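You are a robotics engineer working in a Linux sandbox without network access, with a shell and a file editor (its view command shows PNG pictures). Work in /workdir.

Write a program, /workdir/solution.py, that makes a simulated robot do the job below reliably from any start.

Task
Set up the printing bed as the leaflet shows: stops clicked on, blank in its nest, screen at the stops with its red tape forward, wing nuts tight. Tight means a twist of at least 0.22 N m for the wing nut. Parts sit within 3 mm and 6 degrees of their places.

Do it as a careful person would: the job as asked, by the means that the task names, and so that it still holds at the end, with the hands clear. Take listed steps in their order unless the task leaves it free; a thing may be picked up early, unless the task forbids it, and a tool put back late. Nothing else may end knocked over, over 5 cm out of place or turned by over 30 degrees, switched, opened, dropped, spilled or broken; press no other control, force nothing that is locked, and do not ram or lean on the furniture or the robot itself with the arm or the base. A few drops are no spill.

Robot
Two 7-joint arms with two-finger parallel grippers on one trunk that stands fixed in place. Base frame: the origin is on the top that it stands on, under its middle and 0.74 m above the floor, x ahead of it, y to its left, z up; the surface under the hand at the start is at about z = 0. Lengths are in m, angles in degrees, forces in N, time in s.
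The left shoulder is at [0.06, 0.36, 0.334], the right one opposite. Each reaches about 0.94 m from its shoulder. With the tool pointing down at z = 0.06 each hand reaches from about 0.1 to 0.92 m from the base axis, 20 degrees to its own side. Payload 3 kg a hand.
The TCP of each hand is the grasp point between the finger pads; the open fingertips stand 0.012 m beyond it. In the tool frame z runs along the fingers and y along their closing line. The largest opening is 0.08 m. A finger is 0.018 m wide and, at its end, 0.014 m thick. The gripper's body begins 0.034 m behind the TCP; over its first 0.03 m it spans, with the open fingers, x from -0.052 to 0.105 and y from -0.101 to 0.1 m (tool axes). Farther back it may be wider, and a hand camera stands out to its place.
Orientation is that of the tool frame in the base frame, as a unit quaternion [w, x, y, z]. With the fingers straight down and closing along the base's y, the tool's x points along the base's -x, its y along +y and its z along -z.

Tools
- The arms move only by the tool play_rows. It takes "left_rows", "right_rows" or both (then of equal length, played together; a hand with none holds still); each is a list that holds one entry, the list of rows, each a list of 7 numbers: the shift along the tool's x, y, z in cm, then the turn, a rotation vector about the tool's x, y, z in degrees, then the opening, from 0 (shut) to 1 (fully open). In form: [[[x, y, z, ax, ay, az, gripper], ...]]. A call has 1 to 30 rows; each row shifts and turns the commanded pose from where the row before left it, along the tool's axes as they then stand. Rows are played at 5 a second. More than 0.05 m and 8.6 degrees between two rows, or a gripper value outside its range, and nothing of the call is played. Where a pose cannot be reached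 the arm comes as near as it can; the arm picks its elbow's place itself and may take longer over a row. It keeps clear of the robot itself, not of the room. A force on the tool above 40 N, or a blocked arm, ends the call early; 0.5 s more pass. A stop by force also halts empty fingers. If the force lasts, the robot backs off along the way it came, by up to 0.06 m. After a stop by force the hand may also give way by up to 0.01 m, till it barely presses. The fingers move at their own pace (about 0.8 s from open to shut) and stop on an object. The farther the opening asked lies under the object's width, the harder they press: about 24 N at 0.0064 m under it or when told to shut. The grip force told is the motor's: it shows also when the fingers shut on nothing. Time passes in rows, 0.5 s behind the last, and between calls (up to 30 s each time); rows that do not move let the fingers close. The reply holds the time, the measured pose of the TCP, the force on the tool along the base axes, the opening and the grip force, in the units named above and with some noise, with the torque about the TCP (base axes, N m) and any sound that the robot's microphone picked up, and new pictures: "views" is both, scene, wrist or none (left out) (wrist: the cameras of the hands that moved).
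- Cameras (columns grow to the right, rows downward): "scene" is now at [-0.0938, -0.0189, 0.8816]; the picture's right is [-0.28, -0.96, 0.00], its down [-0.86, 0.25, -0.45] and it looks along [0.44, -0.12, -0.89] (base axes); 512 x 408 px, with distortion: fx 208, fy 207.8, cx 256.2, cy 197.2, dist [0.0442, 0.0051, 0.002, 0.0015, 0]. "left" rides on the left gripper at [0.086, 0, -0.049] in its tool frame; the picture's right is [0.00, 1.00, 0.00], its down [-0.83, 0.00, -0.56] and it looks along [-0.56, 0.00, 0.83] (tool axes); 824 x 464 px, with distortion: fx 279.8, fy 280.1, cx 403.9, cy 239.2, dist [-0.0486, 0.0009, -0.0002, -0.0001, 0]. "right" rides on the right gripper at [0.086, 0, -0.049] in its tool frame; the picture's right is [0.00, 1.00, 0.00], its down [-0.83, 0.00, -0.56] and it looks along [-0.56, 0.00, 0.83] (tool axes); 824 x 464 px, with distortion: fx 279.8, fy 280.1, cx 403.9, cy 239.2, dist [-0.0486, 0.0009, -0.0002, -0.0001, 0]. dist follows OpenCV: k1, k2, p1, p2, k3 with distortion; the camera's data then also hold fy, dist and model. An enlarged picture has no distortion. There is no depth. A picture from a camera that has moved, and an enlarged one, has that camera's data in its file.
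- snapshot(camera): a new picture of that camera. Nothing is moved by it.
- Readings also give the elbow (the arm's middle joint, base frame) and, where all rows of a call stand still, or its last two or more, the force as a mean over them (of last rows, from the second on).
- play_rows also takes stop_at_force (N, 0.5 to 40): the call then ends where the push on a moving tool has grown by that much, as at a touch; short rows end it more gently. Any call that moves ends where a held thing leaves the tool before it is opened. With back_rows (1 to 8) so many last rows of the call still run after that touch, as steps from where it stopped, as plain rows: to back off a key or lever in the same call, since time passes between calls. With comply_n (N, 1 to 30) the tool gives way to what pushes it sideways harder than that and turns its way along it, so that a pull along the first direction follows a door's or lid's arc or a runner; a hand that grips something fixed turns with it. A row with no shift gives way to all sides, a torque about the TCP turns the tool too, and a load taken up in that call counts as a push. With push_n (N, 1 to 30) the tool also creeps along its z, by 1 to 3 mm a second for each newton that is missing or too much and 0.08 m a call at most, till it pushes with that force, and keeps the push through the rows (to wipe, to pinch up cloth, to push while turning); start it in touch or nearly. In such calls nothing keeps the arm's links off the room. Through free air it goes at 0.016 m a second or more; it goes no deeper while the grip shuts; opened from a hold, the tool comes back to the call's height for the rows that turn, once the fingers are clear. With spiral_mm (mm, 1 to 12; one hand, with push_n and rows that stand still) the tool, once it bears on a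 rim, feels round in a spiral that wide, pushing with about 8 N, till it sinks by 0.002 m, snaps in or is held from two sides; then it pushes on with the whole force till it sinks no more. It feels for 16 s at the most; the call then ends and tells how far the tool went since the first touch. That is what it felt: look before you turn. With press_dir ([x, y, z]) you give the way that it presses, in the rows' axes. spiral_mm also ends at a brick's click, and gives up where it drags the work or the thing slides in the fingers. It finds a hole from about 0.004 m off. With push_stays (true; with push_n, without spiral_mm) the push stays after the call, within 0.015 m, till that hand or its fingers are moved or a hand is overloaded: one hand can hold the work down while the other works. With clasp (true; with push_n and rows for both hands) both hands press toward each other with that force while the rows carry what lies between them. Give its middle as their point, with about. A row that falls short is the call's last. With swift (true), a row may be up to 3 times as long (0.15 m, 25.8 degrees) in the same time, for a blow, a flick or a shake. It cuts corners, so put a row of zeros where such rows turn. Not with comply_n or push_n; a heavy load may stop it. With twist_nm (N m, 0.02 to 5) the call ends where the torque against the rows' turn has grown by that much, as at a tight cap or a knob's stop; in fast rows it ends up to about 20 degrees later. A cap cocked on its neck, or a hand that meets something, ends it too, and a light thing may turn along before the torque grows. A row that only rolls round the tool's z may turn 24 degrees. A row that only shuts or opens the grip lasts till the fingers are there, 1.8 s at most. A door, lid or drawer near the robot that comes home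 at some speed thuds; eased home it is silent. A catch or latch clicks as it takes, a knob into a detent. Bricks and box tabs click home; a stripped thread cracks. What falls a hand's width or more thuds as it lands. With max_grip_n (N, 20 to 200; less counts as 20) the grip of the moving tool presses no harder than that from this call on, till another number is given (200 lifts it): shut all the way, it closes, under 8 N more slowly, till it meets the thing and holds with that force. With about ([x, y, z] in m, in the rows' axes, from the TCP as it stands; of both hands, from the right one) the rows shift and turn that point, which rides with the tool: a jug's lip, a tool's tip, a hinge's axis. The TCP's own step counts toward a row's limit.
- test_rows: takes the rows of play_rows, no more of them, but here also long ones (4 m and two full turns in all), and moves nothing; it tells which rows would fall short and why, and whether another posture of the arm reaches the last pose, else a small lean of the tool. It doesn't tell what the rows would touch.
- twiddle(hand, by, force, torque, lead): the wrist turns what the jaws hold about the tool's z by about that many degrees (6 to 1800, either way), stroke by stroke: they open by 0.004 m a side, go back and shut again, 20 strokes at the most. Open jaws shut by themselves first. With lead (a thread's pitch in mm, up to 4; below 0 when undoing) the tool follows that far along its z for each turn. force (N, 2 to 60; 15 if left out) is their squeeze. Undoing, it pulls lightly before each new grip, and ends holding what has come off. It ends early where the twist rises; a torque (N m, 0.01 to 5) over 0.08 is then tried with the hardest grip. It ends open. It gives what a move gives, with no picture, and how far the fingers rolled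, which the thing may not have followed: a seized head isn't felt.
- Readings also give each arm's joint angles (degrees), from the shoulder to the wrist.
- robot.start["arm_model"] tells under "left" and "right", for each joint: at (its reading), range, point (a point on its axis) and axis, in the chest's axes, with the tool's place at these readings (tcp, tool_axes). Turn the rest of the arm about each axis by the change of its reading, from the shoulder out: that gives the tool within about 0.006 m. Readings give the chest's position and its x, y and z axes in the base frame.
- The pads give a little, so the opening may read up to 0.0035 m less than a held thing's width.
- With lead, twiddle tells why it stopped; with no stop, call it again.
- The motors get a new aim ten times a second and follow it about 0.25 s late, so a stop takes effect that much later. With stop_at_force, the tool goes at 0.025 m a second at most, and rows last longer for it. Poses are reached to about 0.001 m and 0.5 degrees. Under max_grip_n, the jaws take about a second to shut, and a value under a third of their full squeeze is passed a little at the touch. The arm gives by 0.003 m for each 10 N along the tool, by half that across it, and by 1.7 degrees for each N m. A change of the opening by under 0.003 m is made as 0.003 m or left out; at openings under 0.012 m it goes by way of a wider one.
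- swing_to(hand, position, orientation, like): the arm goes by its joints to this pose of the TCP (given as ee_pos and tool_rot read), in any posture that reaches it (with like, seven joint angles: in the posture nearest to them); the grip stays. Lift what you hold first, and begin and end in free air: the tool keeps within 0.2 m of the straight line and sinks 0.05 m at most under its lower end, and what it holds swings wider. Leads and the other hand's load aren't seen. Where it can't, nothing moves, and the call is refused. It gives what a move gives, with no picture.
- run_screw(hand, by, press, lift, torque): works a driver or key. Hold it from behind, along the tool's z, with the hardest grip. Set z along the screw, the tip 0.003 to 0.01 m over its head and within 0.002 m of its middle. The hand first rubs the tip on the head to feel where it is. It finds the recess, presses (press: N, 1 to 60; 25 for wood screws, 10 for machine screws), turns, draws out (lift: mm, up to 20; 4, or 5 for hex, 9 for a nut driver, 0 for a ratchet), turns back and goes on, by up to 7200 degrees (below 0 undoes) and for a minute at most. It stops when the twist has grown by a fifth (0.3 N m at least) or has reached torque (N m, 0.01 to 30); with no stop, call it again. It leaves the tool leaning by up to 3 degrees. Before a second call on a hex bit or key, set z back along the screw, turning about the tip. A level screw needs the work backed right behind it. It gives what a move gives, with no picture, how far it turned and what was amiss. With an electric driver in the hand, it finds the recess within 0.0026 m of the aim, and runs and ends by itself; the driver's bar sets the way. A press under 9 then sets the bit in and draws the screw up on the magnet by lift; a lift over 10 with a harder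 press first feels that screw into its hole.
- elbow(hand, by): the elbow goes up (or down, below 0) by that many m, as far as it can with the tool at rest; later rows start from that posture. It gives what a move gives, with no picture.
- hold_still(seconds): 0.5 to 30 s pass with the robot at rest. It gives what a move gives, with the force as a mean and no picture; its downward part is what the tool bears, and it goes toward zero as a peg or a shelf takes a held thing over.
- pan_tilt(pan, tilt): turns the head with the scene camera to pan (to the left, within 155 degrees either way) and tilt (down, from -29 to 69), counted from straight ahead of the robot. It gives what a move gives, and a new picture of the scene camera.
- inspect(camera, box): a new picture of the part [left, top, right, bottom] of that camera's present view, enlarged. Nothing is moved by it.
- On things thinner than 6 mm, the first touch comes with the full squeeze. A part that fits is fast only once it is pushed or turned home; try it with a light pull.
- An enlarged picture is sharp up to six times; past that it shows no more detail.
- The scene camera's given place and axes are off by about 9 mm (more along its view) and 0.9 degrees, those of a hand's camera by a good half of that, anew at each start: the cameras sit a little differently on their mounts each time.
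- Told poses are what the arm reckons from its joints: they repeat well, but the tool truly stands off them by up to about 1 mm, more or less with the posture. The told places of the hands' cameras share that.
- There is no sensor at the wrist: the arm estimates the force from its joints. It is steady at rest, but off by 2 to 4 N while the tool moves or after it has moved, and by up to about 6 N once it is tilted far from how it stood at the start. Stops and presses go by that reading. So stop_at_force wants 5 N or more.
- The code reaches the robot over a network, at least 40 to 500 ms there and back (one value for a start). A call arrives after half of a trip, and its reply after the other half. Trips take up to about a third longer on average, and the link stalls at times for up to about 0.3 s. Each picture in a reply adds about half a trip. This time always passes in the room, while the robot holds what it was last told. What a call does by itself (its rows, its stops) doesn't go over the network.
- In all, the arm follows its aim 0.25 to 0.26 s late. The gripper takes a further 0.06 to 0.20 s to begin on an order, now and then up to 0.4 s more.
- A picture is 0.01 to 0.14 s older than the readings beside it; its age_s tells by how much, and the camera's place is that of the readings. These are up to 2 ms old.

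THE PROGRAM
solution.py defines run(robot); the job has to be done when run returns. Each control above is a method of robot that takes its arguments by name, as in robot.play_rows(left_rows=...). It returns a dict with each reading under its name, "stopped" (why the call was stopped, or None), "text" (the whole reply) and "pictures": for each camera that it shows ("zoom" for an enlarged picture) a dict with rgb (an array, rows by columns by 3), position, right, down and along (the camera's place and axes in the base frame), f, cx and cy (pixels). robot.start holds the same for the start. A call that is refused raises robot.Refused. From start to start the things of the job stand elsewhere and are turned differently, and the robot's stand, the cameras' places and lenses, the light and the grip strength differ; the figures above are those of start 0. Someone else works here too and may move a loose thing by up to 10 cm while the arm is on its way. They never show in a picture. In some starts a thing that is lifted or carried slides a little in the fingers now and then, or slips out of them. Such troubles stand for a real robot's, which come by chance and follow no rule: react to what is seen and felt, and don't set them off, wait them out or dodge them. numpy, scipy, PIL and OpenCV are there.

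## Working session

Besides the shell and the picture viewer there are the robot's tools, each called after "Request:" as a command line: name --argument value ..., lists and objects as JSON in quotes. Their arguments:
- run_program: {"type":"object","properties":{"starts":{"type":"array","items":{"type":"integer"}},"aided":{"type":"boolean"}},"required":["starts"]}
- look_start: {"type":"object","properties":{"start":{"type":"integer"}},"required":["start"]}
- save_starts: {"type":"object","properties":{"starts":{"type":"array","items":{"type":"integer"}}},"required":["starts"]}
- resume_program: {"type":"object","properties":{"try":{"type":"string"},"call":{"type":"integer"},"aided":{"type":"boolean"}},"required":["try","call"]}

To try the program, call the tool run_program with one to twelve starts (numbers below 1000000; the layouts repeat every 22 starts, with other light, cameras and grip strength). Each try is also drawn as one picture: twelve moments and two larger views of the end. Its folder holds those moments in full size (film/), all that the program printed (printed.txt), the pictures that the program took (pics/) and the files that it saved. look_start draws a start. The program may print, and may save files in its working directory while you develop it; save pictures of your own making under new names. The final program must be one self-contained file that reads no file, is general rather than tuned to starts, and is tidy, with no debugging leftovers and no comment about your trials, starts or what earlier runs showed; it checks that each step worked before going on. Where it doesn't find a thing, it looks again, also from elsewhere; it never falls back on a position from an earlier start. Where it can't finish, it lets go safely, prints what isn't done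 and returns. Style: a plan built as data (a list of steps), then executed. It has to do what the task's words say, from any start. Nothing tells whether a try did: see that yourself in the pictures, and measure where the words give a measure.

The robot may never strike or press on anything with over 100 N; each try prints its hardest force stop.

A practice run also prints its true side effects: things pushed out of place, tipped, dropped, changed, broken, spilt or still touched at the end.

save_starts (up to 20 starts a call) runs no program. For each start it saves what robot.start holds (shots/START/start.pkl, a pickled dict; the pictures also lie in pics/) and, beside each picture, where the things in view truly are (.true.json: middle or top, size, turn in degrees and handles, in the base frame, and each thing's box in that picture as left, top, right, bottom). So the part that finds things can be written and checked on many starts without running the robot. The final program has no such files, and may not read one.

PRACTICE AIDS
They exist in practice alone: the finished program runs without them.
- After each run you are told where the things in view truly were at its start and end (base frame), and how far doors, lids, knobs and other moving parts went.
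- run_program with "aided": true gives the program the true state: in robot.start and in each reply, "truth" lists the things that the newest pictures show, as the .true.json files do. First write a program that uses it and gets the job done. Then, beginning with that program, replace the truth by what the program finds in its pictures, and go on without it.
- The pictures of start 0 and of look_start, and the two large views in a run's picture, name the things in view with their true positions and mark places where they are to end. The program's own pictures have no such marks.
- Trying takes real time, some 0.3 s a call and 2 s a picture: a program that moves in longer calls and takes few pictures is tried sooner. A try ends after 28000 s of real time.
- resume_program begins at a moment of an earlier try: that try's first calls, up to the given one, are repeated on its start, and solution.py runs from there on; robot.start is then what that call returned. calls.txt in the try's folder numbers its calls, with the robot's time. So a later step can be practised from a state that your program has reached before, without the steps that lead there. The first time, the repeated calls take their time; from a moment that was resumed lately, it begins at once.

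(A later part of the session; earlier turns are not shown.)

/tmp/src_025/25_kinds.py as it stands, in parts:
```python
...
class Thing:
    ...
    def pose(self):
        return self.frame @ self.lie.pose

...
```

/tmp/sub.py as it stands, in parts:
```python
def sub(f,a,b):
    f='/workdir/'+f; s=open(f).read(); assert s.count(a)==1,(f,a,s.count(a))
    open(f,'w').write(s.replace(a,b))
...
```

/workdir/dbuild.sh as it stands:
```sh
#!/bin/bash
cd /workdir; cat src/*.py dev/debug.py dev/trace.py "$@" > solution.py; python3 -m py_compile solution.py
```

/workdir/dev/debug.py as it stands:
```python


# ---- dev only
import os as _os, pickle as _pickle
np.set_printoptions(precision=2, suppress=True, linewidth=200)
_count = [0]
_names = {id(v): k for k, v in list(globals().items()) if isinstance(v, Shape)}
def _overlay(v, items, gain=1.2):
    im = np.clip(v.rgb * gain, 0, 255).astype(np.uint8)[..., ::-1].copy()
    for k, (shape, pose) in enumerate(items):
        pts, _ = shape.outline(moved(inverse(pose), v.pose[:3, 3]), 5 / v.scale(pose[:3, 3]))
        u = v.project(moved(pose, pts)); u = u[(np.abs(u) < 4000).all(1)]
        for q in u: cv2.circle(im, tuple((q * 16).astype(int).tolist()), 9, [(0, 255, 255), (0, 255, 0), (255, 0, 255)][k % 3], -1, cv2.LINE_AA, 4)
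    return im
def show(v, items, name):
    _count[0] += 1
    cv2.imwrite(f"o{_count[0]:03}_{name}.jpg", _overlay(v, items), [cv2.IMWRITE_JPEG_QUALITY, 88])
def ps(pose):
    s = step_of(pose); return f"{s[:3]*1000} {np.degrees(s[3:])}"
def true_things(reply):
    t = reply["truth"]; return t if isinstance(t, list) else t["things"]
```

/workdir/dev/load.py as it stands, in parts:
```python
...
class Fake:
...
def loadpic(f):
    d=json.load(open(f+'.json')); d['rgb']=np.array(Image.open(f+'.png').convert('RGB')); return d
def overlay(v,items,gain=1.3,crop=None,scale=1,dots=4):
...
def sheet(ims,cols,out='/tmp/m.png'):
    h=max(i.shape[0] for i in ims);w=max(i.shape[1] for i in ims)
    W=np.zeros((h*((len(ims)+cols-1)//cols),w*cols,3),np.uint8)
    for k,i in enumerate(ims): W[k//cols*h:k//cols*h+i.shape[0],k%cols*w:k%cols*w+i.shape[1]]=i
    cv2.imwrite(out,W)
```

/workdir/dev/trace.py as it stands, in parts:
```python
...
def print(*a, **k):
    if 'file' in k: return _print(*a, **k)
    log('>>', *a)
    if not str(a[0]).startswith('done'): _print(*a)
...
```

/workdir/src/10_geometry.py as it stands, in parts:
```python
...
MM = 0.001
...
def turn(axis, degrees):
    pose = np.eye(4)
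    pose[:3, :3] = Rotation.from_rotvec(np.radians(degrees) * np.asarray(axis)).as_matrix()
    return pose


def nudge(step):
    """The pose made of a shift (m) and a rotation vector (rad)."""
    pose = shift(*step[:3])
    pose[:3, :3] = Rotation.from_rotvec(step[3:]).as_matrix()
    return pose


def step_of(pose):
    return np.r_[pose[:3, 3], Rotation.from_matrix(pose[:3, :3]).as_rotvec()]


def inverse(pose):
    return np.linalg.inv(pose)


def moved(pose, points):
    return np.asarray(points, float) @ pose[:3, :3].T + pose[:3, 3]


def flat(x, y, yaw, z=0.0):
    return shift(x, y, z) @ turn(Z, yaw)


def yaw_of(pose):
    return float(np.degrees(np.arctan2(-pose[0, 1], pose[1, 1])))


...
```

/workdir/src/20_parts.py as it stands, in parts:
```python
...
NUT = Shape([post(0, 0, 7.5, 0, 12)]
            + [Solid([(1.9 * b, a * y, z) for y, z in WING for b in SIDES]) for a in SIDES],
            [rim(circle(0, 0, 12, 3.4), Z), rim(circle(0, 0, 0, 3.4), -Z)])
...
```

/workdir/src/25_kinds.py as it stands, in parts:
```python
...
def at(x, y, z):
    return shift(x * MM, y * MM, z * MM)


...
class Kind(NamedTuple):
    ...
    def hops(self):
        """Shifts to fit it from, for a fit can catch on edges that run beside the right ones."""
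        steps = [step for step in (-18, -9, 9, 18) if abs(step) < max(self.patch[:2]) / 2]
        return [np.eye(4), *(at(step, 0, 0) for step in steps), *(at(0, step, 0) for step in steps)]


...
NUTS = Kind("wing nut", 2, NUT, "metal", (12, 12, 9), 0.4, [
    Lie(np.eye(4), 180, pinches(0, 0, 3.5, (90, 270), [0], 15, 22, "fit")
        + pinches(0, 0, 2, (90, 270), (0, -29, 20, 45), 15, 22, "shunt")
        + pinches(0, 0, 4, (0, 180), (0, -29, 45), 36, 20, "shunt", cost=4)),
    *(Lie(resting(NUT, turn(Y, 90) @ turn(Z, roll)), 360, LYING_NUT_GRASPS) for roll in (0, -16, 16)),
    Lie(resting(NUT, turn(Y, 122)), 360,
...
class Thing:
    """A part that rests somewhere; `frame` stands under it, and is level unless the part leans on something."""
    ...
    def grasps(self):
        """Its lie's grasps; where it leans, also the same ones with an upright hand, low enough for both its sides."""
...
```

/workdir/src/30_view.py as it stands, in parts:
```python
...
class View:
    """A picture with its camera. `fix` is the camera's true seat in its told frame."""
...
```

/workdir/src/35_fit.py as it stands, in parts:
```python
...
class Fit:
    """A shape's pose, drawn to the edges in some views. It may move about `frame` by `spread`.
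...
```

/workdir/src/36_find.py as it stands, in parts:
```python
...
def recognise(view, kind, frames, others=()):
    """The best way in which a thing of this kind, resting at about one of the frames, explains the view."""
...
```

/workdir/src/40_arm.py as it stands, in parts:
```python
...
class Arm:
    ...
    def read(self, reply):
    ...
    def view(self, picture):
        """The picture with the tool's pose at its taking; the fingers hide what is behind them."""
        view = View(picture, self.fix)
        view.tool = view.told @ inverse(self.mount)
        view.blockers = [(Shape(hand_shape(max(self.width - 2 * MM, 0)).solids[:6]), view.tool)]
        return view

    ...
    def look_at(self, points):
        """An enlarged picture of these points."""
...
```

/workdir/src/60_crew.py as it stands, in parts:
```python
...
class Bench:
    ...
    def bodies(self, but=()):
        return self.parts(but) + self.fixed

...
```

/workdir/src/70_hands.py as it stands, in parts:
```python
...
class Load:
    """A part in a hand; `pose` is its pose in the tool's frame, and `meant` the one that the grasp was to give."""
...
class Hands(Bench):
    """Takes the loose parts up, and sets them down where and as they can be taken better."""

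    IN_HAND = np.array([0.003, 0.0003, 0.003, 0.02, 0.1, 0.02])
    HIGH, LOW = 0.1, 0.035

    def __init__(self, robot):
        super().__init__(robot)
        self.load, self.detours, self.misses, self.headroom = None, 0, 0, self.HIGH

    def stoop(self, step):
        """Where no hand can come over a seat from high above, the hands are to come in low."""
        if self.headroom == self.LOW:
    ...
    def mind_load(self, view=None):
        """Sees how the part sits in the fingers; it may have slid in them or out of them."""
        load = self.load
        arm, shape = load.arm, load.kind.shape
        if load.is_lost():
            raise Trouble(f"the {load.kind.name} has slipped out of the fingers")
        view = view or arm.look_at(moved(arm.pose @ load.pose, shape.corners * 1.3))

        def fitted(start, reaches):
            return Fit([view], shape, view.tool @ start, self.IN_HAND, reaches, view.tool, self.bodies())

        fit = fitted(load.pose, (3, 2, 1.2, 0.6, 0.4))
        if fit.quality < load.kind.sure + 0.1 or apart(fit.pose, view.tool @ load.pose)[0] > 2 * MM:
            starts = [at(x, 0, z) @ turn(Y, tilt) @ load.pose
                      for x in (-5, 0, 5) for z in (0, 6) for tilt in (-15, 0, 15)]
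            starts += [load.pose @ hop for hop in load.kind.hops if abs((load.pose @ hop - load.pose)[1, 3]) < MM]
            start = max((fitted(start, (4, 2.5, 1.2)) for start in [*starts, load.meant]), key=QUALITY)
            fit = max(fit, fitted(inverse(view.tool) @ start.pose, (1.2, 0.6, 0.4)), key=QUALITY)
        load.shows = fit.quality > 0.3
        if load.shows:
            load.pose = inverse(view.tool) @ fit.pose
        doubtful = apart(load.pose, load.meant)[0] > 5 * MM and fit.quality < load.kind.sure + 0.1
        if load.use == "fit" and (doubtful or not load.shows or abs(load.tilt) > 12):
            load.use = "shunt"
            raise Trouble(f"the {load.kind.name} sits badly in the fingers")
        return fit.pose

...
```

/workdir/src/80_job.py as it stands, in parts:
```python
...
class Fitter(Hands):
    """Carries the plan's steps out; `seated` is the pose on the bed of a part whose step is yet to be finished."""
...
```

View /tmp/m.png

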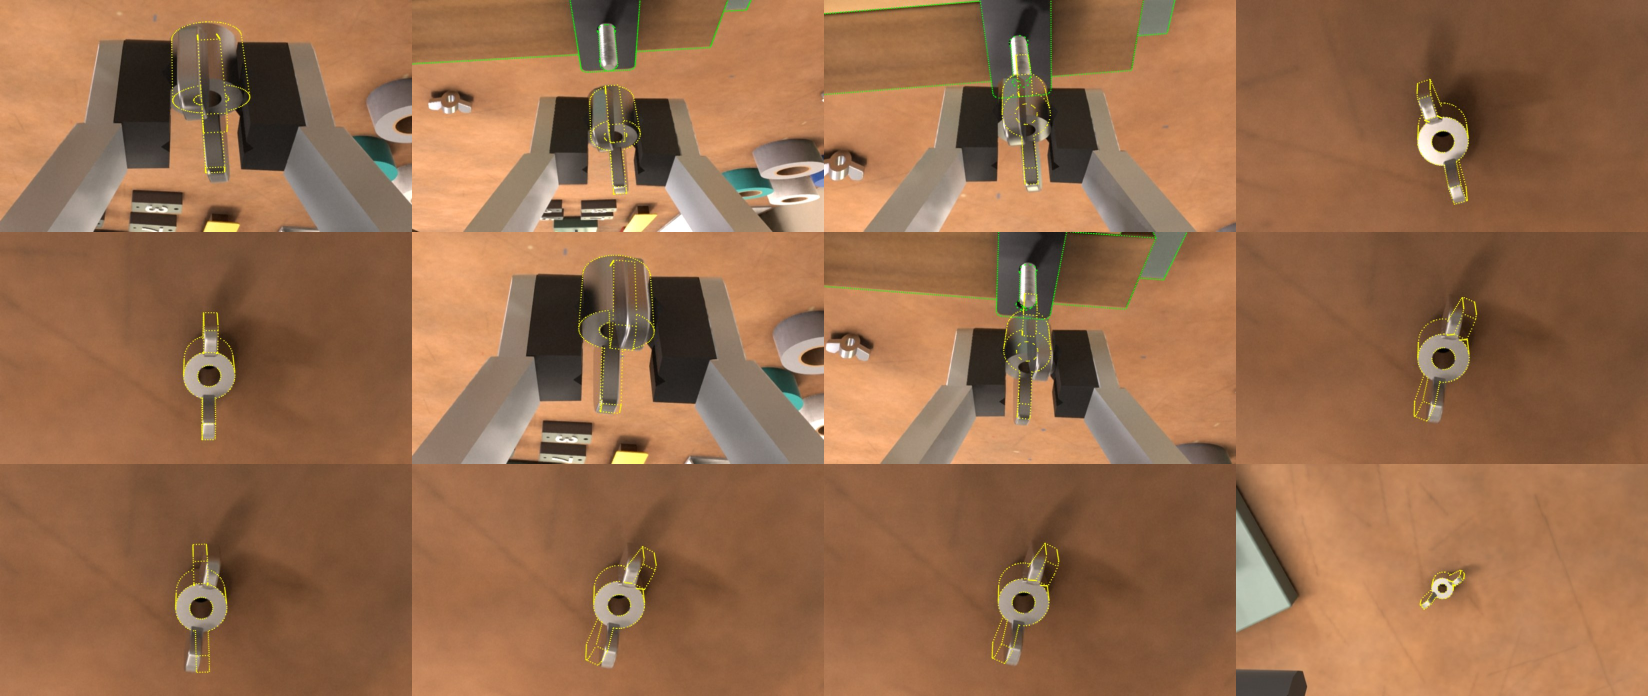

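```bash
cd /workdir; cat > /tmp/e4.py <<'EOF'
import sys; sys.path.insert(0,'/tmp')
from sub import *
sub('src/25_kinds.py','''        """Shifts to fit it from, for a fit can catch on edges that run beside the right ones."""
        steps = [step for step in (-18, -9, 9, 18) if abs(step) < max(self.patch[:2]) / 2]
        return [np.eye(4), *(at(step, 0, 0) for step in steps), *(at(0, step, 0) for step in steps)]
''','''        """Shifts and turns to fit it from, for a fit can catch on edges that run beside the right ones."""
        steps = [step for step in (-18, -9, 9, 18) if abs(step) < max(self.patch[:2]) / 2]
        turns = [turn(Z, yaw) for yaw in (-18, -9, 9, 18) if self is NUTS]
        return [np.eye(4), *turns, *(at(step, 0, 0) for step in steps), *(at(0, step, 0) for step in steps)]
''')
sub('src/70_hands.py','''            starts = [at(x, 0, z) @ turn(Y, tilt) @ load.pose
                      for x in (-5, 0, 5) for z in (0, 6) for tilt in (-15, 0, 15)]
            starts += [load.pose @ hop for hop in load.kind.hops if abs((load.pose @ hop - load.pose)[1, 3]) < MM]
''','''            slides = [at(x, 0, z) @ turn(Y, tilt) for x in (-5, 0, 5) for z in (0, 6) for tilt in (-15, 0, 15)]
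            hops = [load.pose @ hop for hop in load.kind.hops if abs((load.pose @ hop - load.pose)[1, 3]) < MM]
            starts = hops + [slide @ pose for slide in slides for pose in (hops if load.kind is NUTS else hops[:1])]
''')
sub('src/70_hands.py','''            return Fit([view], shape, view.tool @ start, self.IN_HAND, reaches, view.tool, self.bodies())
''','''            return Fit([view], shape, view.tool @ start, spread, reaches, view.tool, self.bodies())
''')
sub('src/70_hands.py','''        view = view or arm.look_at(moved(arm.pose @ load.pose, shape.corners * 1.3))
''','''        view = view or arm.look_at(moved(arm.pose @ load.pose, shape.corners * 1.3))
        spread = np.array([0.003, 0.0003, 0.003, 0.02, 0.1, 0.1 if load.kind is NUTS else 0.02])
''')
sub('src/70_hands.py','''    IN_HAND = np.array([0.003, 0.0003, 0.003, 0.02, 0.1, 0.02])
''','')
EOF
python3 /tmp/e4.py; awk 'length>120' src/*.py; grep -n IN_HAND src/* dev/*.py | head -3
grep -n 'camera' runs/039_start67/trace.txt | cut -c1-100
cat > /tmp/t4.py <<'EOF'
exec(open('/workdir/dev/load.py').read())
ims=[]
def go(run,fix,names,arm='left'):
    b=Fitter(Fake(15)); a=b.arms[arm=='right']; a.fix=nudge(np.r_[np.array(fix[:3])*MM,np.radians(fix[3:])]); a.width=0.0138
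    g=NUTS.lies[0].grasps[0]; t=Thing(NUTS,NUTS.lies[0],np.eye(4)); a.pose=g.tool
    b.load=Load(a,t,g); b.load.use='shunt'
    for n in names:
        v=a.view(loadpic(f'/workdir/runs/{run}/pics/{n}_zoom')); t0=time.time()
        qs=[]
        p=b.mind_load(v); f=Fit([v],NUT,p,np.full(6,1e-5),(0.4,))
        print(run,n,round(f.quality,2),(step_of(b.load.pose@inverse(b.load.meant))*[1e3,1e3,1e3,57.3,57.3,57.3]).round(1),round(time.time()-t0,1))
        ims.append(overlay(v,[(NUT,v.tool@b.load.pose)],1.1)[::2,::2])
def zooms(run,a,z): return [f.split('/')[-1][:3] for f in sorted(glob.glob(f'/workdir/runs/{run}/pics/*_zoom.png')) if a<=int(f.split('/')[-1][:-9])<=z]
def zooms(run,a,z): return [n for n in (f.split('/')[-1].split('_')[0] for f in sorted(glob.glob(f'/workdir/runs/{run}/pics/*_zoom.png'))) if a<=int(n)<=z]
import re
def fixof(run,arm):
    l=[l for l in open(f'/workdir/runs/{run}/trace.txt') if f'camera {arm}' in l][0]
    return [float(x) for x in re.findall(r'-?\d+\.\d*',l.split('True')[1])[:6]]
def picno(run,call):
    return call
for run in ('041_start81','039_start67'):
    print(run, zooms(run,0,9999)[-75:])
EOF
python3 /tmp/t4.py; grep -n 'inspect' runs/041_start81/calls.txt | sed -n '/^50[0-9]/,/^56[0-9]/p' | cut -d: -f2 | tr '\n' ' '; cat runs/041_start81/pics/056_zoom.json | head -c 600
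```

```text
dev/devlib.py:6:IN_HAND=np.array([.003,.0003,.003,.01,.1,0.01])
dev/devlib.py:56:            f=Fit([v],shape,v.tool@held,IN_HAND,(3,2,1.2,.6,.4),frame=v.tool); print('held',round(f.quality,2),f.count,ps(inverse(v.tool)@f.pose@inverse(held))); held=inverse(v.tool)@f.pose
dev/x4.py:9:    v=a.look_at(moved(a.pose@held,NUT.corners*1.2)); f=Fit([v],NUT,v.tool@held,IN_HAND,(3,2,1.2,.6,.4),frame=v.tool); print('held',round(f.quality,2),f.count,ps(inverse(v.tool)@f.pose@inverse(held))); held=inverse(v.tool)@f.pose; show(v,[(NUT,f.pose)],'held')
12:[  38.6 #20] camera right True [4.38 3.16 0.89] [ 0.12  0.33 -0.14] (343.3,-129.9,0.0 y-89.9)
21:[  68.2 #37] camera left True [ 0.5   0.25 11.87] [-0.34 -0.37  0.05] (342.3,-130.1,0.0 y-89.9)
041_start81 ['483', '487', '489', '497', '507', '509', '510', '511', '512', '518', '522', '524', '532', '538', '551', '554', '559', '563', '566', '569', '578', '591', '593', '597', '600', '605', '609', '612', '621', '648', '650', '654', '657', '658', '663', '664', '665', '669', '674', '676', '681', '686', '689', '706', '713', '720', '728', '735', '742', '749', '756', '763', '771', '795', '819', '844', '874', '876', '883', '889', '902', '905', '912', '918', '930', '932', '937', '941', '944', '947', '966', '973', '980', '987', '994']
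039_start67 ['275', '281', '283', '323', '326', '331', '335', '338', '360', '366', '369', '374', '378', '381', '403', '412', '414', '421', '428', '441', '444', '449', '453', '456', '475', '482', '489', '497', '504', '511', '518', '526', '533', '540', '565', '589', '614', '633', '635', '645', '649', '655', '658', '665', '672', '684', '687', '692', '696', '699', '702', '720', '726', '731', '733', '740', '747', '760', '763', '768', '772', '775', '793', '800', '807', '815', '822', '829', '836', '843', '851', '875', '899', '924', '948']
501 823.6 s inspect 505 828.4 s inspect 508 833.0 s inspect 511 841.7 s inspect 520 857.9 s inspect 532 877.3 s inspect 534 895.6 s inspect 538 906.7 s inspect 540 913.2 s inspect 545 920.5 s inspect 549 925.3 s inspect 552 930.8 s inspect 561 947.8 s inspect cat: runs/041_start81/pics/056_zoom.json: No such file or directory
```

```bash
cd /workdir; cat runs/041_start81/pics/593_zoom.json | tr -d '\n ' | head -c 500; echo; cat >> /tmp/t4.py <<'EOF'
def nth(run,call):
    calls=[l.split() for l in open(f'/workdir/runs/{run}/calls.txt') if l.split() and l.split()[0].isdigit()]
    ins=[int(c[0]) for c in calls if c[3]=='inspect']
    z=sorted(zooms(run,0,9999),key=int); assert len(z)==len(ins),(len(z),len(ins))
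    return z[ins.index(call)]
r='041_start81'
go(r,fixof(r,'left'),[nth(r,c) for c in (501,505,508,511)])
go(r,fixof(r,'left'),[nth(r,c) for c in (545,549,552)])
r='039_start67'
print([l for l in open(f'/workdir/runs/{r}/calls.txt') if 'inspect' in l and 636<int(l.split()[0])<660])
EOF
sed -i 's/^    print(run, zooms.*/    pass/' /tmp/t4.py; python3 /tmp/t4.py
```

```text
{"position":[0.4432,0.1409,0.2033],"right":[0.9971,0.0764,0.0026],"down":[0.0617,-0.8243,0.5627],"along":[0.0451,-0.5609,-0.8267],"f":1319.4,"cx":375.3,"cy":555.0,"age_s":0.1}
041_start81 559 0.7 [-2.6  0.2  3.1 -0.2  0.8  0. ] 2.3
041_start81 563 0.68 [ -2.9   0.3   3.8  -0.2   0.8 -12.2] 2.2
041_start81 566 0.73 [ -3.3   0.2   4.1  -0.1   0.9 -12.3] 0.0
041_start81 569 0.65 [ -3.1   0.2   3.9   0.1   0.6 -12.4] 0.0
041_start81 605 0.72 [-1.8  0.2  3.4 -0.2 -0.1  0.4] 2.3
041_start81 609 0.64 [-2.1  0.2  3.8 -0.2  0.6  8.2] 2.2
041_start81 612 0.67 [-1.9  0.2  3.7 -0.5  0.1  8.4] 0.0
['638 808.7 s inspect\n', '643 814.5 s inspect\n', '647 818.7 s inspect\n', '650 821.1 s inspect\n', '653 823.3 s inspect\n']
```

```bash
cd /workdir; cat >> /tmp/t4.py <<'EOF'
go(r,fixof(r,'left'),[nth(r,c) for c in (643,647,650,653)])
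r='041_start81'; fx=fixof(r,'left'); fx=nudge(np.r_[np.array(fx[:3])*MM,np.radians(fx[3:])])
calls=[int(l.split()[0]) for l in open(f'/workdir/runs/{r}/calls.txt') if 'inspect' in l and 580<int(l.split()[0])<598]
for c in calls[:5]:
    v=View(loadpic(f'/workdir/runs/{r}/pics/{nth(r,c)}_zoom'),fx)
    t=recognise(v,NUTS,[flat(0.4477,0.060,0)]); print(c,[l is t.lie for l in NUTS.lies].index(True),t.frame[:3,3],round(yaw_of(t.frame)),round(t.quality,2)); ims.append(overlay(v,[(NUT,t.pose)],1.1)[::2,::2])
sheet(ims,4)
EOF
python3 /tmp/t4.py | tail -9
```

```text
039_start67 692 0.68 [-1.9  0.2  3.3 -0.3  0.1 11.3] 3.4
039_start67 696 0.61 [-1.9  0.3  3.4  0.  -0.  10.8] 0.0
039_start67 699 0.64 [-0.8  0.2  2.8  0.3  0.6 11.1] 0.0
039_start67 702 0.64 [-1.5  0.1  3.1 -0.3  0.1 11.3] 0.0
587 0 [0.448 0.06  0.   ] 18 0.57
589 0 [0.448 0.06  0.   ] 18 0.57
593 0 [0.448 0.06  0.   ] 18 0.58
595 0 [0.448 0.06  0.   ] 18 0.59
596 5 [0.448 0.06  0.   ] 60 0.0
```

View /tmp/m.png

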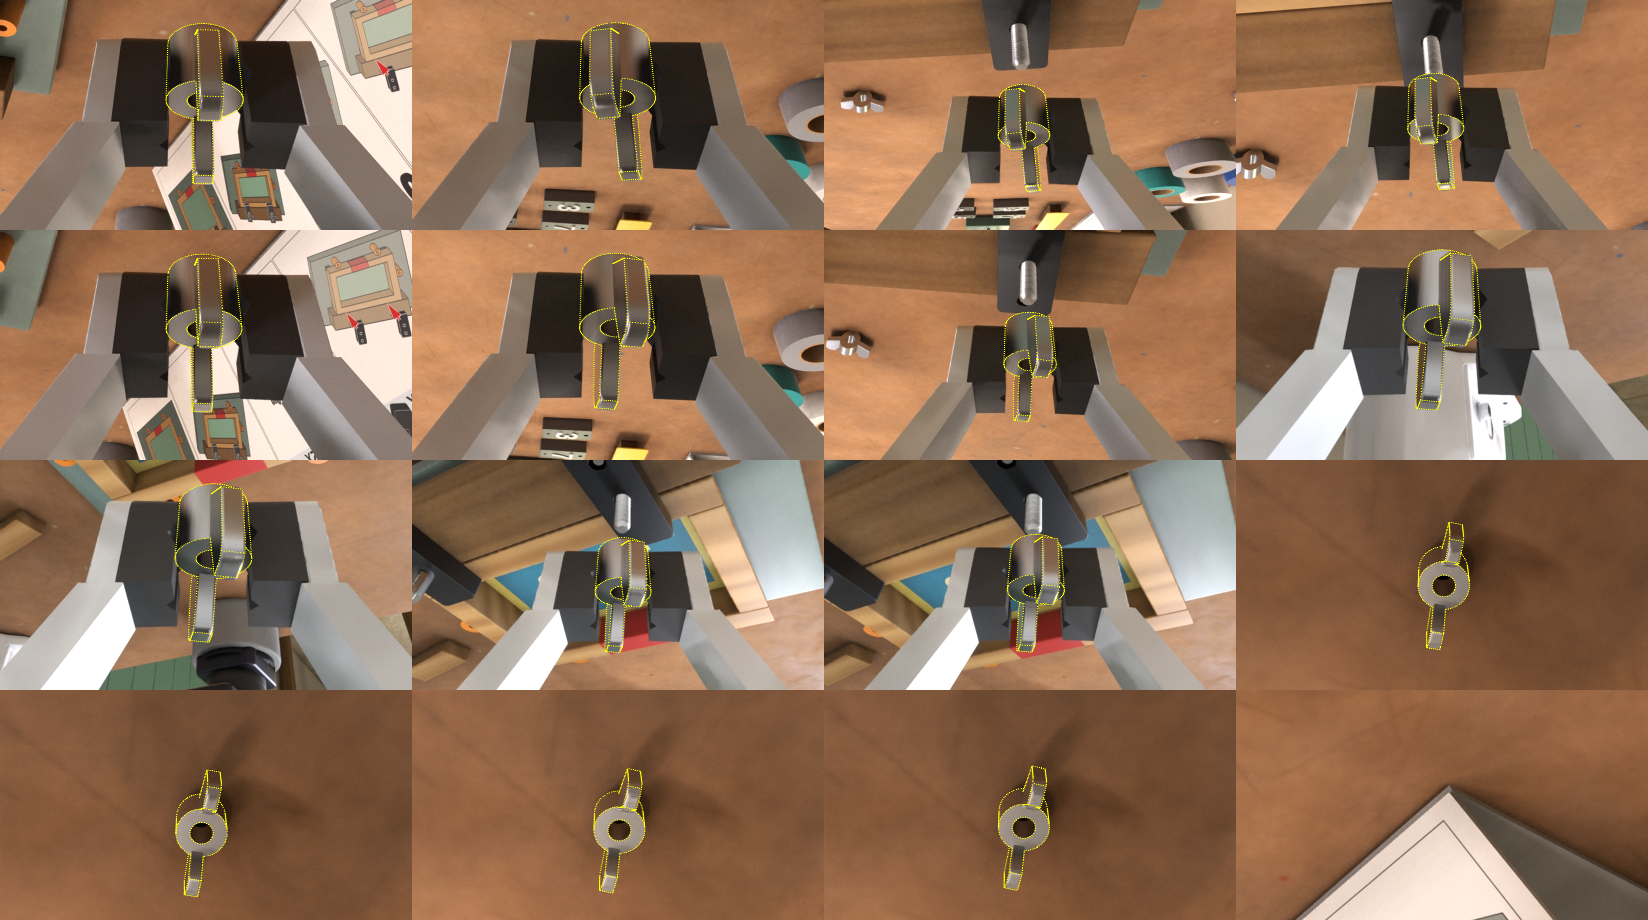

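```bash
cd /workdir; awk 'length>120' src/*.py; ./dbuild.sh; python3 -c "import solution"
```

```text
(no output)
```

Request:
run_program --starts '[89,90,91,92,93,94,95,96,97,98,100,103]' --aided true

```text
start 89: the program ran to its end; ended at 1061 s after 779 calls; force stops 0; side effects: none; picture: runs/042_start89/film.png
truly, at the start (base frame, m): printing bed middle [0.355, -0.13, 0.037], turned -90.0 degrees; sign blank middle [0.251, 0.137, 0.015], turned -76.0 degrees; printing screen middle [0.438, -0.439, 0.01], turned -121.0 degrees; clamp strap middle [0.376, 0.178, 0.005], turned 131.0 degrees; clamp strap middle [0.281, 0.255, 0.005], turned -22.0 degrees; register stop middle [0.436, 0.087, 0.01], turned 101.0 degrees; register stop middle [0.381, 0.1, 0.01], turned -50.0 degrees; register stop middle [0.464, 0.184, 0.01], turned -105.0 degrees; wing nut middle [0.263, -0.373, 0.008], turned 89.0 degrees; printing leaflet middle [0.642, -0.016, 0.133], turned -80.0 degrees; reflective tape roll middle [0.62, -0.55, 0.013], turned -180.0 degrees; reflective tape roll middle [0.7, -0.48, 0.013], turned -180.0 degrees; wooden block middle [0.251, 0.137, 0.006], turned -76.0 degrees
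truly, at the end (base frame, m): printing bed middle [0.354, -0.13, 0.037], turned -90.0 degrees; printing screen middle [0.343, -0.131, 0.038], turned -90.0 degrees; clamp strap middle [0.42, -0.07, 0.053], turned -90.0 degrees; clamp strap middle [0.42, -0.19, 0.053], turned -91.0 degrees; register stop middle [0.268, -0.07, 0.031], turned -51.0 degrees; register stop middle [0.343, -0.026, 0.031], turned -111.0 degrees; register stop middle [0.267, -0.19, 0.031], turned -171.0 degrees; wing nut middle [0.42, -0.071, 0.068], turned 109.0 degrees; wing nut middle [0.42, -0.191, 0.068], turned 113.0 degrees
END real 1789

start 90: the program ran to its end; ended at 1119 s after 821 calls; force stops 0; side effects: none; picture: runs/042_start90/film.png
truly, at the start (base frame, m): printing bed middle [0.334, -0.082, 0.037], turned 10.0 degrees; sign blank middle [0.257, 0.128, 0.015], turned -115.0 degrees; printing screen middle [0.394, -0.406, 0.01], turned 83.0 degrees; clamp strap middle [0.44, 0.137, 0.005], turned 17.0 degrees; clamp strap middle [0.526, 0.092, 0.005], turned -33.0 degrees; register stop middle [0.364, 0.082, 0.01], turned -88.0 degrees; register stop middle [0.373, 0.125, 0.01], turned -72.0 degrees; register stop middle [0.5, 0.262, 0.01], turned 144.0 degrees; wing nut middle [0.258, -0.298, 0.008], turned 109.0 degrees; reflective tape roll middle [0.62, -0.5, 0.013], turned -180.0 degrees; reflective tape roll middle [0.61, -0.62, 0.013], turned -180.0 degrees; reflective tape roll middle [0.7, -0.43, 0.013], turned -180.0 degrees; reflective tape roll middle [0.72, -0.55, 0.013], turned -180.0 degrees; printing leaflet middle [0.679, -0.08, 0.133], turned -90.0 degrees; reflective tape roll middle [0.71, -0.67, 0.013], turned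 180.0 degrees; steel die middle [0.39, -0.79, 0.008], turned -87.0 degrees
truly, at the end (base frame, m): printing bed middle [0.331, -0.081, 0.037], turned 11.0 degrees; printing screen middle [0.333, -0.093, 0.038], turned 11.0 degrees; clamp strap middle [0.261, -0.028, 0.053], turned 11.0 degrees; clamp strap middle [0.378, -0.005, 0.053], turned 11.0 degrees; register stop middle [0.289, -0.177, 0.031], turned -47.0 degrees; register stop middle [0.406, -0.155, 0.031], turned -121.0 degrees; register stop middle [0.231, -0.112, 0.031], turned 95.0 degrees; wing nut middle [0.26, -0.027, 0.068], turned -149.0 degrees; wing nut middle [0.378, -0.005, 0.068], turned -120.0 degrees
second wing nut: the wing nut lies otherwise than it seemed
END real 1909

start 91: the program ran to its end; ended at 1672 s after 1170 calls; force stops 1, the hardest at 40 N; side effects: none; picture: runs/042_start91/film.png
truly, at the start (base frame, m): printing bed middle [0.355, -0.13, 0.037], turned -90.0 degrees; sign blank middle [0.283, 0.164, 0.015], turned -88.0 degrees; printing screen middle [0.44, -0.422, 0.01], turned -177.0 degrees; clamp strap middle [0.132, -0.036, 0.005], turned 149.0 degrees; clamp strap middle [0.506, 0.07, 0.005], turned 84.0 degrees; register stop middle [0.32, 0.07, 0.01], turned 177.0 degrees; register stop middle [0.274, 0.049, 0.01], turned -151.0 degrees; register stop middle [0.442, 0.107, 0.01], turned 165.0 degrees; wing nut middle [0.296, -0.363, 0.008], turned -3.0 degrees; printing leaflet middle [0.681, -0.096, 0.133], turned -90.0 degrees; reflective tape roll middle [0.62, -0.55, 0.013], turned -180.0 degrees; reflective tape roll middle [0.7, -0.48, 0.013], turned -180.0 degrees; reflective tape roll middle [0.61, -0.67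, 0.013], turned -180.0 degrees; reflective tape roll middle [0.72, -0.6, 0.013], turned -180.0 degrees
truly, at the end (base frame, m): printing bed middle [0.353, -0.129, 0.037], turned -90.0 degrees; printing screen middle [0.34, -0.128, 0.038], turned -90.0 degrees; clamp strap middle [0.419, -0.189, 0.053], turned -90.0 degrees; clamp strap middle [0.418, -0.068, 0.053], turned -90.0 degrees; register stop middle [0.266, -0.189, 0.031], turned 66.0 degrees; register stop middle [0.266, -0.069, 0.031], turned 179.0 degrees; register stop middle [0.34, -0.024, 0.031], turned 104.0 degrees; wing nut middle [0.418, -0.068, 0.068], turned -166.0 degrees; wing nut middle [0.419, -0.188, 0.068], turned -70.0 degrees
side stop: the stop is not where it was
first front stop: the right hand has lost its hold
second front stop: the stop lies otherwise than it seemed
second front stop: the stop lies otherwise than it seemed
second front stop: the stop lies otherwise than it seemed
second front stop: the stop is not where it was
second front stop: the stop sits on its pin but does not click, so it is to be turned over
second front stop: the stop lies otherwise than it seemed
blank: the right hand has lost its hold
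blank: the blank sits badly in the fingers
screen: the screen is not where it was
second wing nut: the wing nut is not where it was
second wing nut: the right hand has lost its hold
END real 2676

start 92: the program ran to its end; ended at 1482 s after 913 calls; force stops 0; side effects: none; picture: runs/042_start92/film.png
truly, at the start (base frame, m): printing bed middle [0.361, -0.112, 0.037], turned 86.0 degrees; sign blank middle [0.268, 0.155, 0.015], turned -105.0 degrees; printing screen middle [0.455, -0.428, 0.01], turned -82.0 degrees; clamp strap middle [0.101, 0.059, 0.005], turned 28.0 degrees; clamp strap middle [0.519, 0.058, 0.005], turned -173.0 degrees; register stop middle [0.343, 0.065, 0.01], turned 165.0 degrees; register stop middle [0.455, 0.108, 0.01], turned 148.0 degrees; register stop middle [0.349, 0.105, 0.01], turned -38.0 degrees; wing nut middle [0.316, -0.339, 0.008], turned 100.0 degrees; printing leaflet middle [0.677, -0.127, 0.133], turned -90.0 degrees; reflective tape roll middle [0.62, -0.55, 0.013], turned -180.0 degrees; reflective tape roll middle [0.7, -0.48, 0.013], turned -180.0 degrees; reflective tape roll middle [0.61, -0.67, 0.013], turned -180.0 degrees; reflective tape roll middle [0.72, -0.6, 0.013], turned -180.0 degrees; reflective tape roll middle [0.71, -0.72, 0.013], turned 180.0 degrees
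truly, at the end (base frame, m): printing bed middle [0.359, -0.11, 0.037], turned 86.0 degrees; printing screen middle [0.37, -0.11, 0.038], turned 86.0 degrees; clamp strap middle [0.297, -0.045, 0.053], turned 86.0 degrees; clamp strap middle [0.289, -0.165, 0.053], turned 87.0 degrees; register stop middle [0.449, -0.055, 0.031], turned 160.0 degrees; register stop middle [0.364, -0.215, 0.031], turned 84.0 degrees; register stop middle [0.441, -0.175, 0.031], turned -102.0 degrees; wing nut middle [0.297, -0.045, 0.068], turned 173.0 degrees; wing nut middle [0.289, -0.165, 0.068], turned 173.0 degrees
END real 2252

start 93: the program ran to its end; ended at 955 s after 795 calls; force stops 0; side effects: none; picture: runs/042_start93/film.png
truly, at the start (base frame, m): printing bed middle [0.325, 0.493, 0.037], turned 166.0 degrees; sign blank middle [0.303, 0.774, 0.015], turned -101.0 degrees; printing screen middle [0.444, 0.101, 0.01], turned -106.0 degrees; clamp strap middle [0.42, 0.775, 0.005], turned 80.0 degrees; clamp strap middle [0.52, 0.742, 0.005], turned 53.0 degrees; register stop middle [0.439, 0.663, 0.01], turned -50.0 degrees; register stop middle [0.418, 0.706, 0.01], turned -108.0 degrees; register stop middle [0.339, 0.868, 0.01], turned 111.0 degrees; wing nut middle [0.28, 0.323, 0.008], turned 92.0 degrees; wing nut middle [0.316, 0.212, 0.008], turned 132.0 degrees; reflective tape roll middle [0.62, 0.05, 0.013], turned 180.0 degrees; reflective tape roll middle [0.61, -0.07, 0.013], turned 180.0 degrees; reflective tape roll middle [0.7, 0.12, 0.013], turned 180.0 degrees; printing leaflet middle [0.679, 0.47, 0.133], turned -90.0 degrees; reflective tape roll middle [0.72, 0.0, 0.013], turned 180.0 degrees; reflective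 tape roll middle [0.71, -0.12, 0.013], turned 180.0 degrees
truly, at the end (base frame, m): printing bed middle [0.347, 0.5, 0.037], turned 167.0 degrees; printing screen middle [0.35, 0.511, 0.038], turned 167.0 degrees; clamp strap middle [0.391, 0.422, 0.053], turned 167.0 degrees; clamp strap middle [0.274, 0.448, 0.053], turned 167.0 degrees; register stop middle [0.307, 0.598, 0.031], turned -64.0 degrees; register stop middle [0.425, 0.571, 0.031], turned -91.0 degrees; register stop middle [0.452, 0.489, 0.031], turned 68.0 degrees; wing nut middle [0.274, 0.449, 0.068], turned 13.0 degrees; wing nut middle [0.391, 0.422, 0.068], turned 102.0 degrees
second wing nut: the place cannot be reached from high above
END real 1711

start 94: the program ran to its end; ended at 1011 s after 794 calls; force stops 0; side effects: none; picture: runs/042_start94/film.png
truly, at the start (base frame, m): printing bed middle [0.414, -0.137, 0.037], turned -1.0 degrees; sign blank middle [0.264, 0.113, 0.015], turned -88.0 degrees; printing screen middle [0.404, -0.405, 0.01], turned 45.0 degrees; clamp strap middle [0.17, 0.093, 0.005], turned 149.0 degrees; clamp strap middle [0.519, 0.189, 0.005], turned -74.0 degrees; register stop middle [0.261, 0.005, 0.01], turned 31.0 degrees; register stop middle [0.368, 0.049, 0.01], turned -116.0 degrees; register stop middle [0.424, 0.263, 0.01], turned -55.0 degrees; wing nut middle [0.153, -0.231, 0.008], turned 146.0 degrees; printing leaflet middle [0.679, -0.13, 0.133], turned -90.0 degrees; reflective tape roll middle [0.62, -0.55, 0.013], turned -180.0 degrees; reflective tape roll middle [0.7, -0.48, 0.013], turned -180.0 degrees; reflective tape roll middle [0.72, -0.6, 0.013], turned -180.0 degrees; reflective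 tape roll middle [0.61, -0.67, 0.013], turned -180.0 degrees; reflective tape roll middle [0.71, -0.72, 0.013], turned 180.0 degrees
truly, at the end (base frame, m): printing bed middle [0.412, -0.135, 0.037], turned -2.0 degrees; printing screen middle [0.412, -0.147, 0.038], turned -2.0 degrees; clamp strap middle [0.474, -0.072, 0.053], turned -2.0 degrees; clamp strap middle [0.355, -0.067, 0.053], turned -2.0 degrees; register stop middle [0.348, -0.22, 0.031], turned 53.0 degrees; register stop middle [0.307, -0.143, 0.031], turned -116.0 degrees; register stop middle [0.468, -0.224, 0.031], turned -147.0 degrees; wing nut middle [0.354, -0.067, 0.068], turned 81.0 degrees; wing nut middle [0.474, -0.072, 0.068], turned -132.0 degrees
first front stop: the left hand was held up
END real 1759

start 95: the program ran to its end; ended at 1153 s after 870 calls; force stops 0; side effects: none; picture: runs/042_start95/film.png
truly, at the start (base frame, m): printing bed middle [0.428, -0.174, 0.037], turned -75.0 degrees; sign blank middle [0.238, 0.145, 0.015], turned -87.0 degrees; printing screen middle [0.392, -0.522, 0.01], turned -56.0 degrees; clamp strap middle [0.391, 0.312, 0.005], turned 157.0 degrees; clamp strap middle [0.48, 0.075, 0.005], turned -144.0 degrees; register stop middle [0.308, 0.026, 0.01], turned -159.0 degrees; register stop middle [0.232, 0.05, 0.01], turned -164.0 degrees; register stop middle [0.458, 0.158, 0.01], turned -117.0 degrees; wing nut middle [0.222, -0.263, 0.008], turned -50.0 degrees; printing leaflet middle [0.679, -0.13, 0.133], turned -90.0 degrees; reflective tape roll middle [0.62, -0.55, 0.013], turned -180.0 degrees; reflective tape roll middle [0.61, -0.67, 0.013], turned -180.0 degrees; reflective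 tape roll middle [0.7, -0.48, 0.013], turned -180.0 degrees; reflective tape roll middle [0.72, -0.6, 0.013], turned -180.0 degrees; steel die middle [0.39, -0.84, 0.008], turned -87.0 degrees; steel die middle [0.285, -0.83, 0.008], turned -93.0 degrees
truly, at the end (base frame, m): printing bed middle [0.428, -0.174, 0.037], turned -75.0 degrees; printing screen middle [0.416, -0.179, 0.038], turned -75.0 degrees; clamp strap middle [0.507, -0.216, 0.053], turned -75.0 degrees; clamp strap middle [0.476, -0.1, 0.053], turned -75.0 degrees; register stop middle [0.328, -0.139, 0.031], turned 155.0 degrees; register stop middle [0.359, -0.255, 0.031], turned -126.0 degrees; register stop middle [0.389, -0.077, 0.031], turned -74.0 degrees; wing nut middle [0.476, -0.1, 0.068], turned 160.0 degrees; wing nut middle [0.507, -0.215, 0.068], turned 126.0 degrees
second wing nut: the wing nut lies otherwise than it seemed
second wing nut: the wing nut lies otherwise than it seemed
END real 1979

start 96: the program ran to its end; ended at 1646 s after 1080 calls; force stops 1, the hardest at 40 N; side effects: none; picture: runs/042_start96/film.png
truly, at the start (base frame, m): printing bed middle [0.308, -0.117, 0.037], turned -169.0 degrees; sign blank middle [0.268, 0.155, 0.015], turned -113.0 degrees; printing screen middle [0.457, -0.446, 0.01], turned -63.0 degrees; clamp strap middle [0.492, 0.072, 0.005], turned 107.0 degrees; clamp strap middle [0.152, 0.061, 0.005], turned -85.0 degrees; register stop middle [0.497, -0.064, 0.01], turned -177.0 degrees; register stop middle [0.347, 0.068, 0.01], turned 115.0 degrees; register stop middle [0.478, 0.123, 0.01], turned 31.0 degrees; wing nut middle [0.285, -0.307, 0.008], turned -163.0 degrees; wing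 nut middle [0.411, -0.297, 0.008], turned -88.0 degrees; printing leaflet middle [0.679, -0.13, 0.133], turned -90.0 degrees; reflective tape roll middle [0.62, -0.55, 0.013], turned -180.0 degrees; reflective tape roll middle [0.7, -0.48, 0.013], turned -180.0 degrees; reflective tape roll middle [0.61, -0.67, 0.013], turned -180.0 degrees; reflective tape roll middle [0.72, -0.6, 0.013], turned -180.0 degrees; reflective tape roll middle [0.71, -0.72, 0.013], turned 180.0 degrees
truly, at the end (base frame, m): printing bed middle [0.308, -0.118, 0.037], turned -169.0 degrees; printing screen middle [0.305, -0.107, 0.038], turned -169.0 degrees; clamp strap middle [0.379, -0.172, 0.053], turned -169.0 degrees; clamp strap middle [0.261, -0.194, 0.053], turned -168.0 degrees; register stop middle [0.408, -0.086, 0.031], turned 104.0 degrees; register stop middle [0.232, -0.045, 0.031], turned 65.0 degrees; register stop middle [0.35, -0.022, 0.031], turned 42.0 degrees; wing nut middle [0.379, -0.171, 0.068], turned -140.0 degrees; wing nut middle [0.262, -0.195, 0.068], turned 158.0 degrees
blank: the right hand has lost its hold
blank: the right hand has lost its hold
blank: the left hand has lost its hold
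blank: the left hand has lost its hold
blank: the fingers met something on the way to the blank
blank: the blank lies otherwise than it seemed
blank: the blank lies otherwise than it seemed
blank: the blank lies otherwise than it seemed
blank: the blank lies otherwise than it seemed
blank: the blank lies otherwise than it seemed
blank: the blank is not where it was
blank: the blank cannot be seated as it is held
blank: the left hand has lost its hold
END real 2513

start 97: the program ran to its end; ended at 1268 s after 889 calls; force stops 0; side effects: none; picture: runs/042_start97/film.png
truly, at the start (base frame, m): printing bed middle [0.401, -0.149, 0.037], turned 174.0 degrees; sign blank middle [0.256, 0.142, 0.015], turned -87.0 degrees; printing screen middle [0.387, -0.452, 0.01], turned -77.0 degrees; clamp strap middle [0.417, 0.272, 0.005], turned 14.0 degrees; clamp strap middle [0.494, 0.054, 0.005], turned 113.0 degrees; register stop middle [0.315, 0.085, 0.01], turned -137.0 degrees; register stop middle [0.424, 0.169, 0.01], turned -173.0 degrees; wing nut middle [0.184, -0.267, 0.008], turned 120.0 degrees; wing nut middle [0.123, -0.252, 0.008], turned -106.0 degrees; printing leaflet middle [0.672, -0.087, 0.133], turned -88.0 degrees; reflective tape roll middle [0.62, -0.55, 0.013], turned -180.0 degrees; reflective tape roll middle [0.61, -0.67, 0.013], turned -180.0 degrees; reflective tape roll middle [0.7, -0.48, 0.013], turned -180.0 degrees; reflective tape roll middle [0.72, -0.6, 0.013], turned -180.0 degrees; steel die middle [0.39, -0.84, 0.008], turned -87.0 degrees; steel die middle [0.285, -0.83, 0.008], turned -93.0 degrees
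truly, at the end (base frame, m): printing bed middle [0.402, -0.15, 0.037], turned 174.0 degrees; printing screen middle [0.403, -0.139, 0.038], turned 173.0 degrees; clamp strap middle [0.335, -0.209, 0.053], turned 173.0 degrees; clamp strap middle [0.454, -0.222, 0.053], turned 173.0 degrees; register stop middle [0.352, -0.057, 0.031], turned -114.0 degrees; register stop middle [0.471, -0.07, 0.031], turned -119.0 degrees; register stop middle [0.507, -0.15, 0.031], turned 121.0 degrees; wing nut middle [0.454, -0.222, 0.068], turned -165.0 degrees; wing nut middle [0.335, -0.209, 0.068], turned -165.0 degrees
first wing nut: the left hand was held up
second wing nut: the wing nut lies otherwise than it seemed
second wing nut: the wing nut is not where it was
END real 2063

start 98: the program ran to its end; ended at 1133 s after 826 calls; force stops 0; side effects: none; picture: runs/042_start98/film.png
truly, at the start (base frame, m): printing bed middle [0.382, -0.036, 0.037], turned -171.0 degrees; sign blank middle [0.257, 0.249, 0.015], turned -86.0 degrees; printing screen middle [0.442, -0.338, 0.01], turned -20.0 degrees; clamp strap middle [0.124, 0.213, 0.005], turned -53.0 degrees; clamp strap middle [0.502, 0.236, 0.005], turned -162.0 degrees; register stop middle [0.407, 0.166, 0.01], turned 27.0 degrees; register stop middle [0.446, 0.259, 0.01], turned 71.0 degrees; register stop middle [0.438, 0.356, 0.01], turned 87.0 degrees; wing nut middle [0.098, -0.22, 0.008], turned 18.0 degrees; wing nut middle [0.24, -0.265, 0.008], turned 62.0 degrees; printing leaflet middle [0.68, -0.031, 0.133], turned -90.0 degrees; reflective tape roll middle [0.7, -0.38, 0.013], turned -180.0 degrees; reflective tape roll middle [0.62, -0.45, 0.013], turned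 -180.0 degrees; reflective tape roll middle [0.72, -0.5, 0.013], turned -180.0 degrees; reflective tape roll middle [0.61, -0.57, 0.013], turned -180.0 degrees
truly, at the end (base frame, m): printing bed middle [0.379, -0.036, 0.037], turned -172.0 degrees; printing screen middle [0.377, -0.023, 0.038], turned -172.0 degrees; clamp strap middle [0.329, -0.109, 0.053], turned -172.0 degrees; clamp strap middle [0.447, -0.092, 0.053], turned -172.0 degrees; register stop middle [0.481, -0.009, 0.031], turned -55.0 degrees; register stop middle [0.426, 0.059, 0.031], turned 18.0 degrees; register stop middle [0.307, 0.042, 0.031], turned -117.0 degrees; wing nut middle [0.329, -0.109, 0.068], turned -180.0 degrees; wing nut middle [0.447, -0.092, 0.068], turned -150.0 degrees
second wing nut: the wing nut is not where it was
END real 1908

start 100: the program ran to its end; ended at 1211 s after 842 calls; force stops 0; side effects: none; picture: runs/042_start100/film.png
truly, at the start (base frame, m): printing bed middle [0.358, -0.115, 0.037], turned -1.0 degrees; sign blank middle [0.259, 0.133, 0.015], turned -94.0 degrees; printing screen middle [0.397, -0.466, 0.01], turned -21.0 degrees; clamp strap middle [0.395, 0.182, 0.005], turned 16.0 degrees; clamp strap middle [0.571, 0.156, 0.005], turned 138.0 degrees; register stop middle [0.452, 0.051, 0.01], turned 178.0 degrees; register stop middle [0.26, 0.039, 0.01], turned -151.0 degrees; register stop middle [0.498, 0.229, 0.01], turned -161.0 degrees; wing nut middle [0.249, -0.397, 0.008], turned -10.0 degrees; wing nut middle [0.214, -0.451, 0.008], turned -16.0 degrees; printing leaflet middle [0.663, -0.144, 0.133], turned -91.0 degrees; reflective tape roll middle [0.62, -0.55, 0.013], turned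 -180.0 degrees
truly, at the end (base frame, m): printing bed middle [0.358, -0.115, 0.037], turned -1.0 degrees; printing screen middle [0.357, -0.127, 0.038], turned -1.0 degrees; clamp strap middle [0.299, -0.048, 0.053], turned -1.0 degrees; clamp strap middle [0.419, -0.051, 0.053], turned -1.0 degrees; register stop middle [0.253, -0.125, 0.031], turned 177.0 degrees; register stop middle [0.416, -0.203, 0.031], turned 147.0 degrees; register stop middle [0.296, -0.201, 0.031], turned 168.0 degrees; wing nut middle [0.299, -0.048, 0.068], turned -160.0 degrees; wing nut middle [0.419, -0.051, 0.068], turned -140.0 degrees
END real 1985

start 103: the program ran to its end; ended at 1221 s after 841 calls; force stops 0; side effects: none; picture: runs/042_start103/film.png
truly, at the start (base frame, m): printing bed middle [0.293, -0.158, 0.037], turned -174.0 degrees; sign blank middle [0.239, 0.046, 0.015], turned -56.0 degrees; printing screen middle [0.447, -0.428, 0.01], turned 67.0 degrees; clamp strap middle [0.496, -0.092, 0.005], turned -56.0 degrees; clamp strap middle [0.541, 0.18, 0.005], turned 92.0 degrees; register stop middle [0.357, 0.018, 0.01], turned 161.0 degrees; register stop middle [0.411, 0.106, 0.01], turned 129.0 degrees; register stop middle [0.434, 0.223, 0.01], turned -165.0 degrees; wing nut middle [0.309, -0.317, 0.008], turned -66.0 degrees; wing nut middle [0.235, -0.393, 0.008], turned -15.0 degrees; printing leaflet middle [0.678, -0.186, 0.133], turned -90.0 degrees; reflective tape roll middle [0.62, -0.55, 0.013], turned -180.0 degrees; reflective tape roll middle [0.7, -0.48, 0.013], turned -180.0 degrees
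truly, at the end (base frame, m): printing bed middle [0.292, -0.158, 0.037], turned -175.0 degrees; printing screen middle [0.291, -0.146, 0.038], turned -175.0 degrees; clamp strap middle [0.239, -0.229, 0.053], turned -175.0 degrees; clamp strap middle [0.357, -0.218, 0.053], turned -175.0 degrees; register stop middle [0.395, -0.136, 0.031], turned 135.0 degrees; register stop middle [0.344, -0.066, 0.031], turned 73.0 degrees; register stop middle [0.224, -0.077, 0.031], turned -161.0 degrees; wing nut middle [0.358, -0.218, 0.068], turned -151.0 degrees; wing nut middle [0.238, -0.229, 0.068], turned 154.0 degrees
second wing nut: the wing nut lies otherwise than it seemed
END real 2038
```

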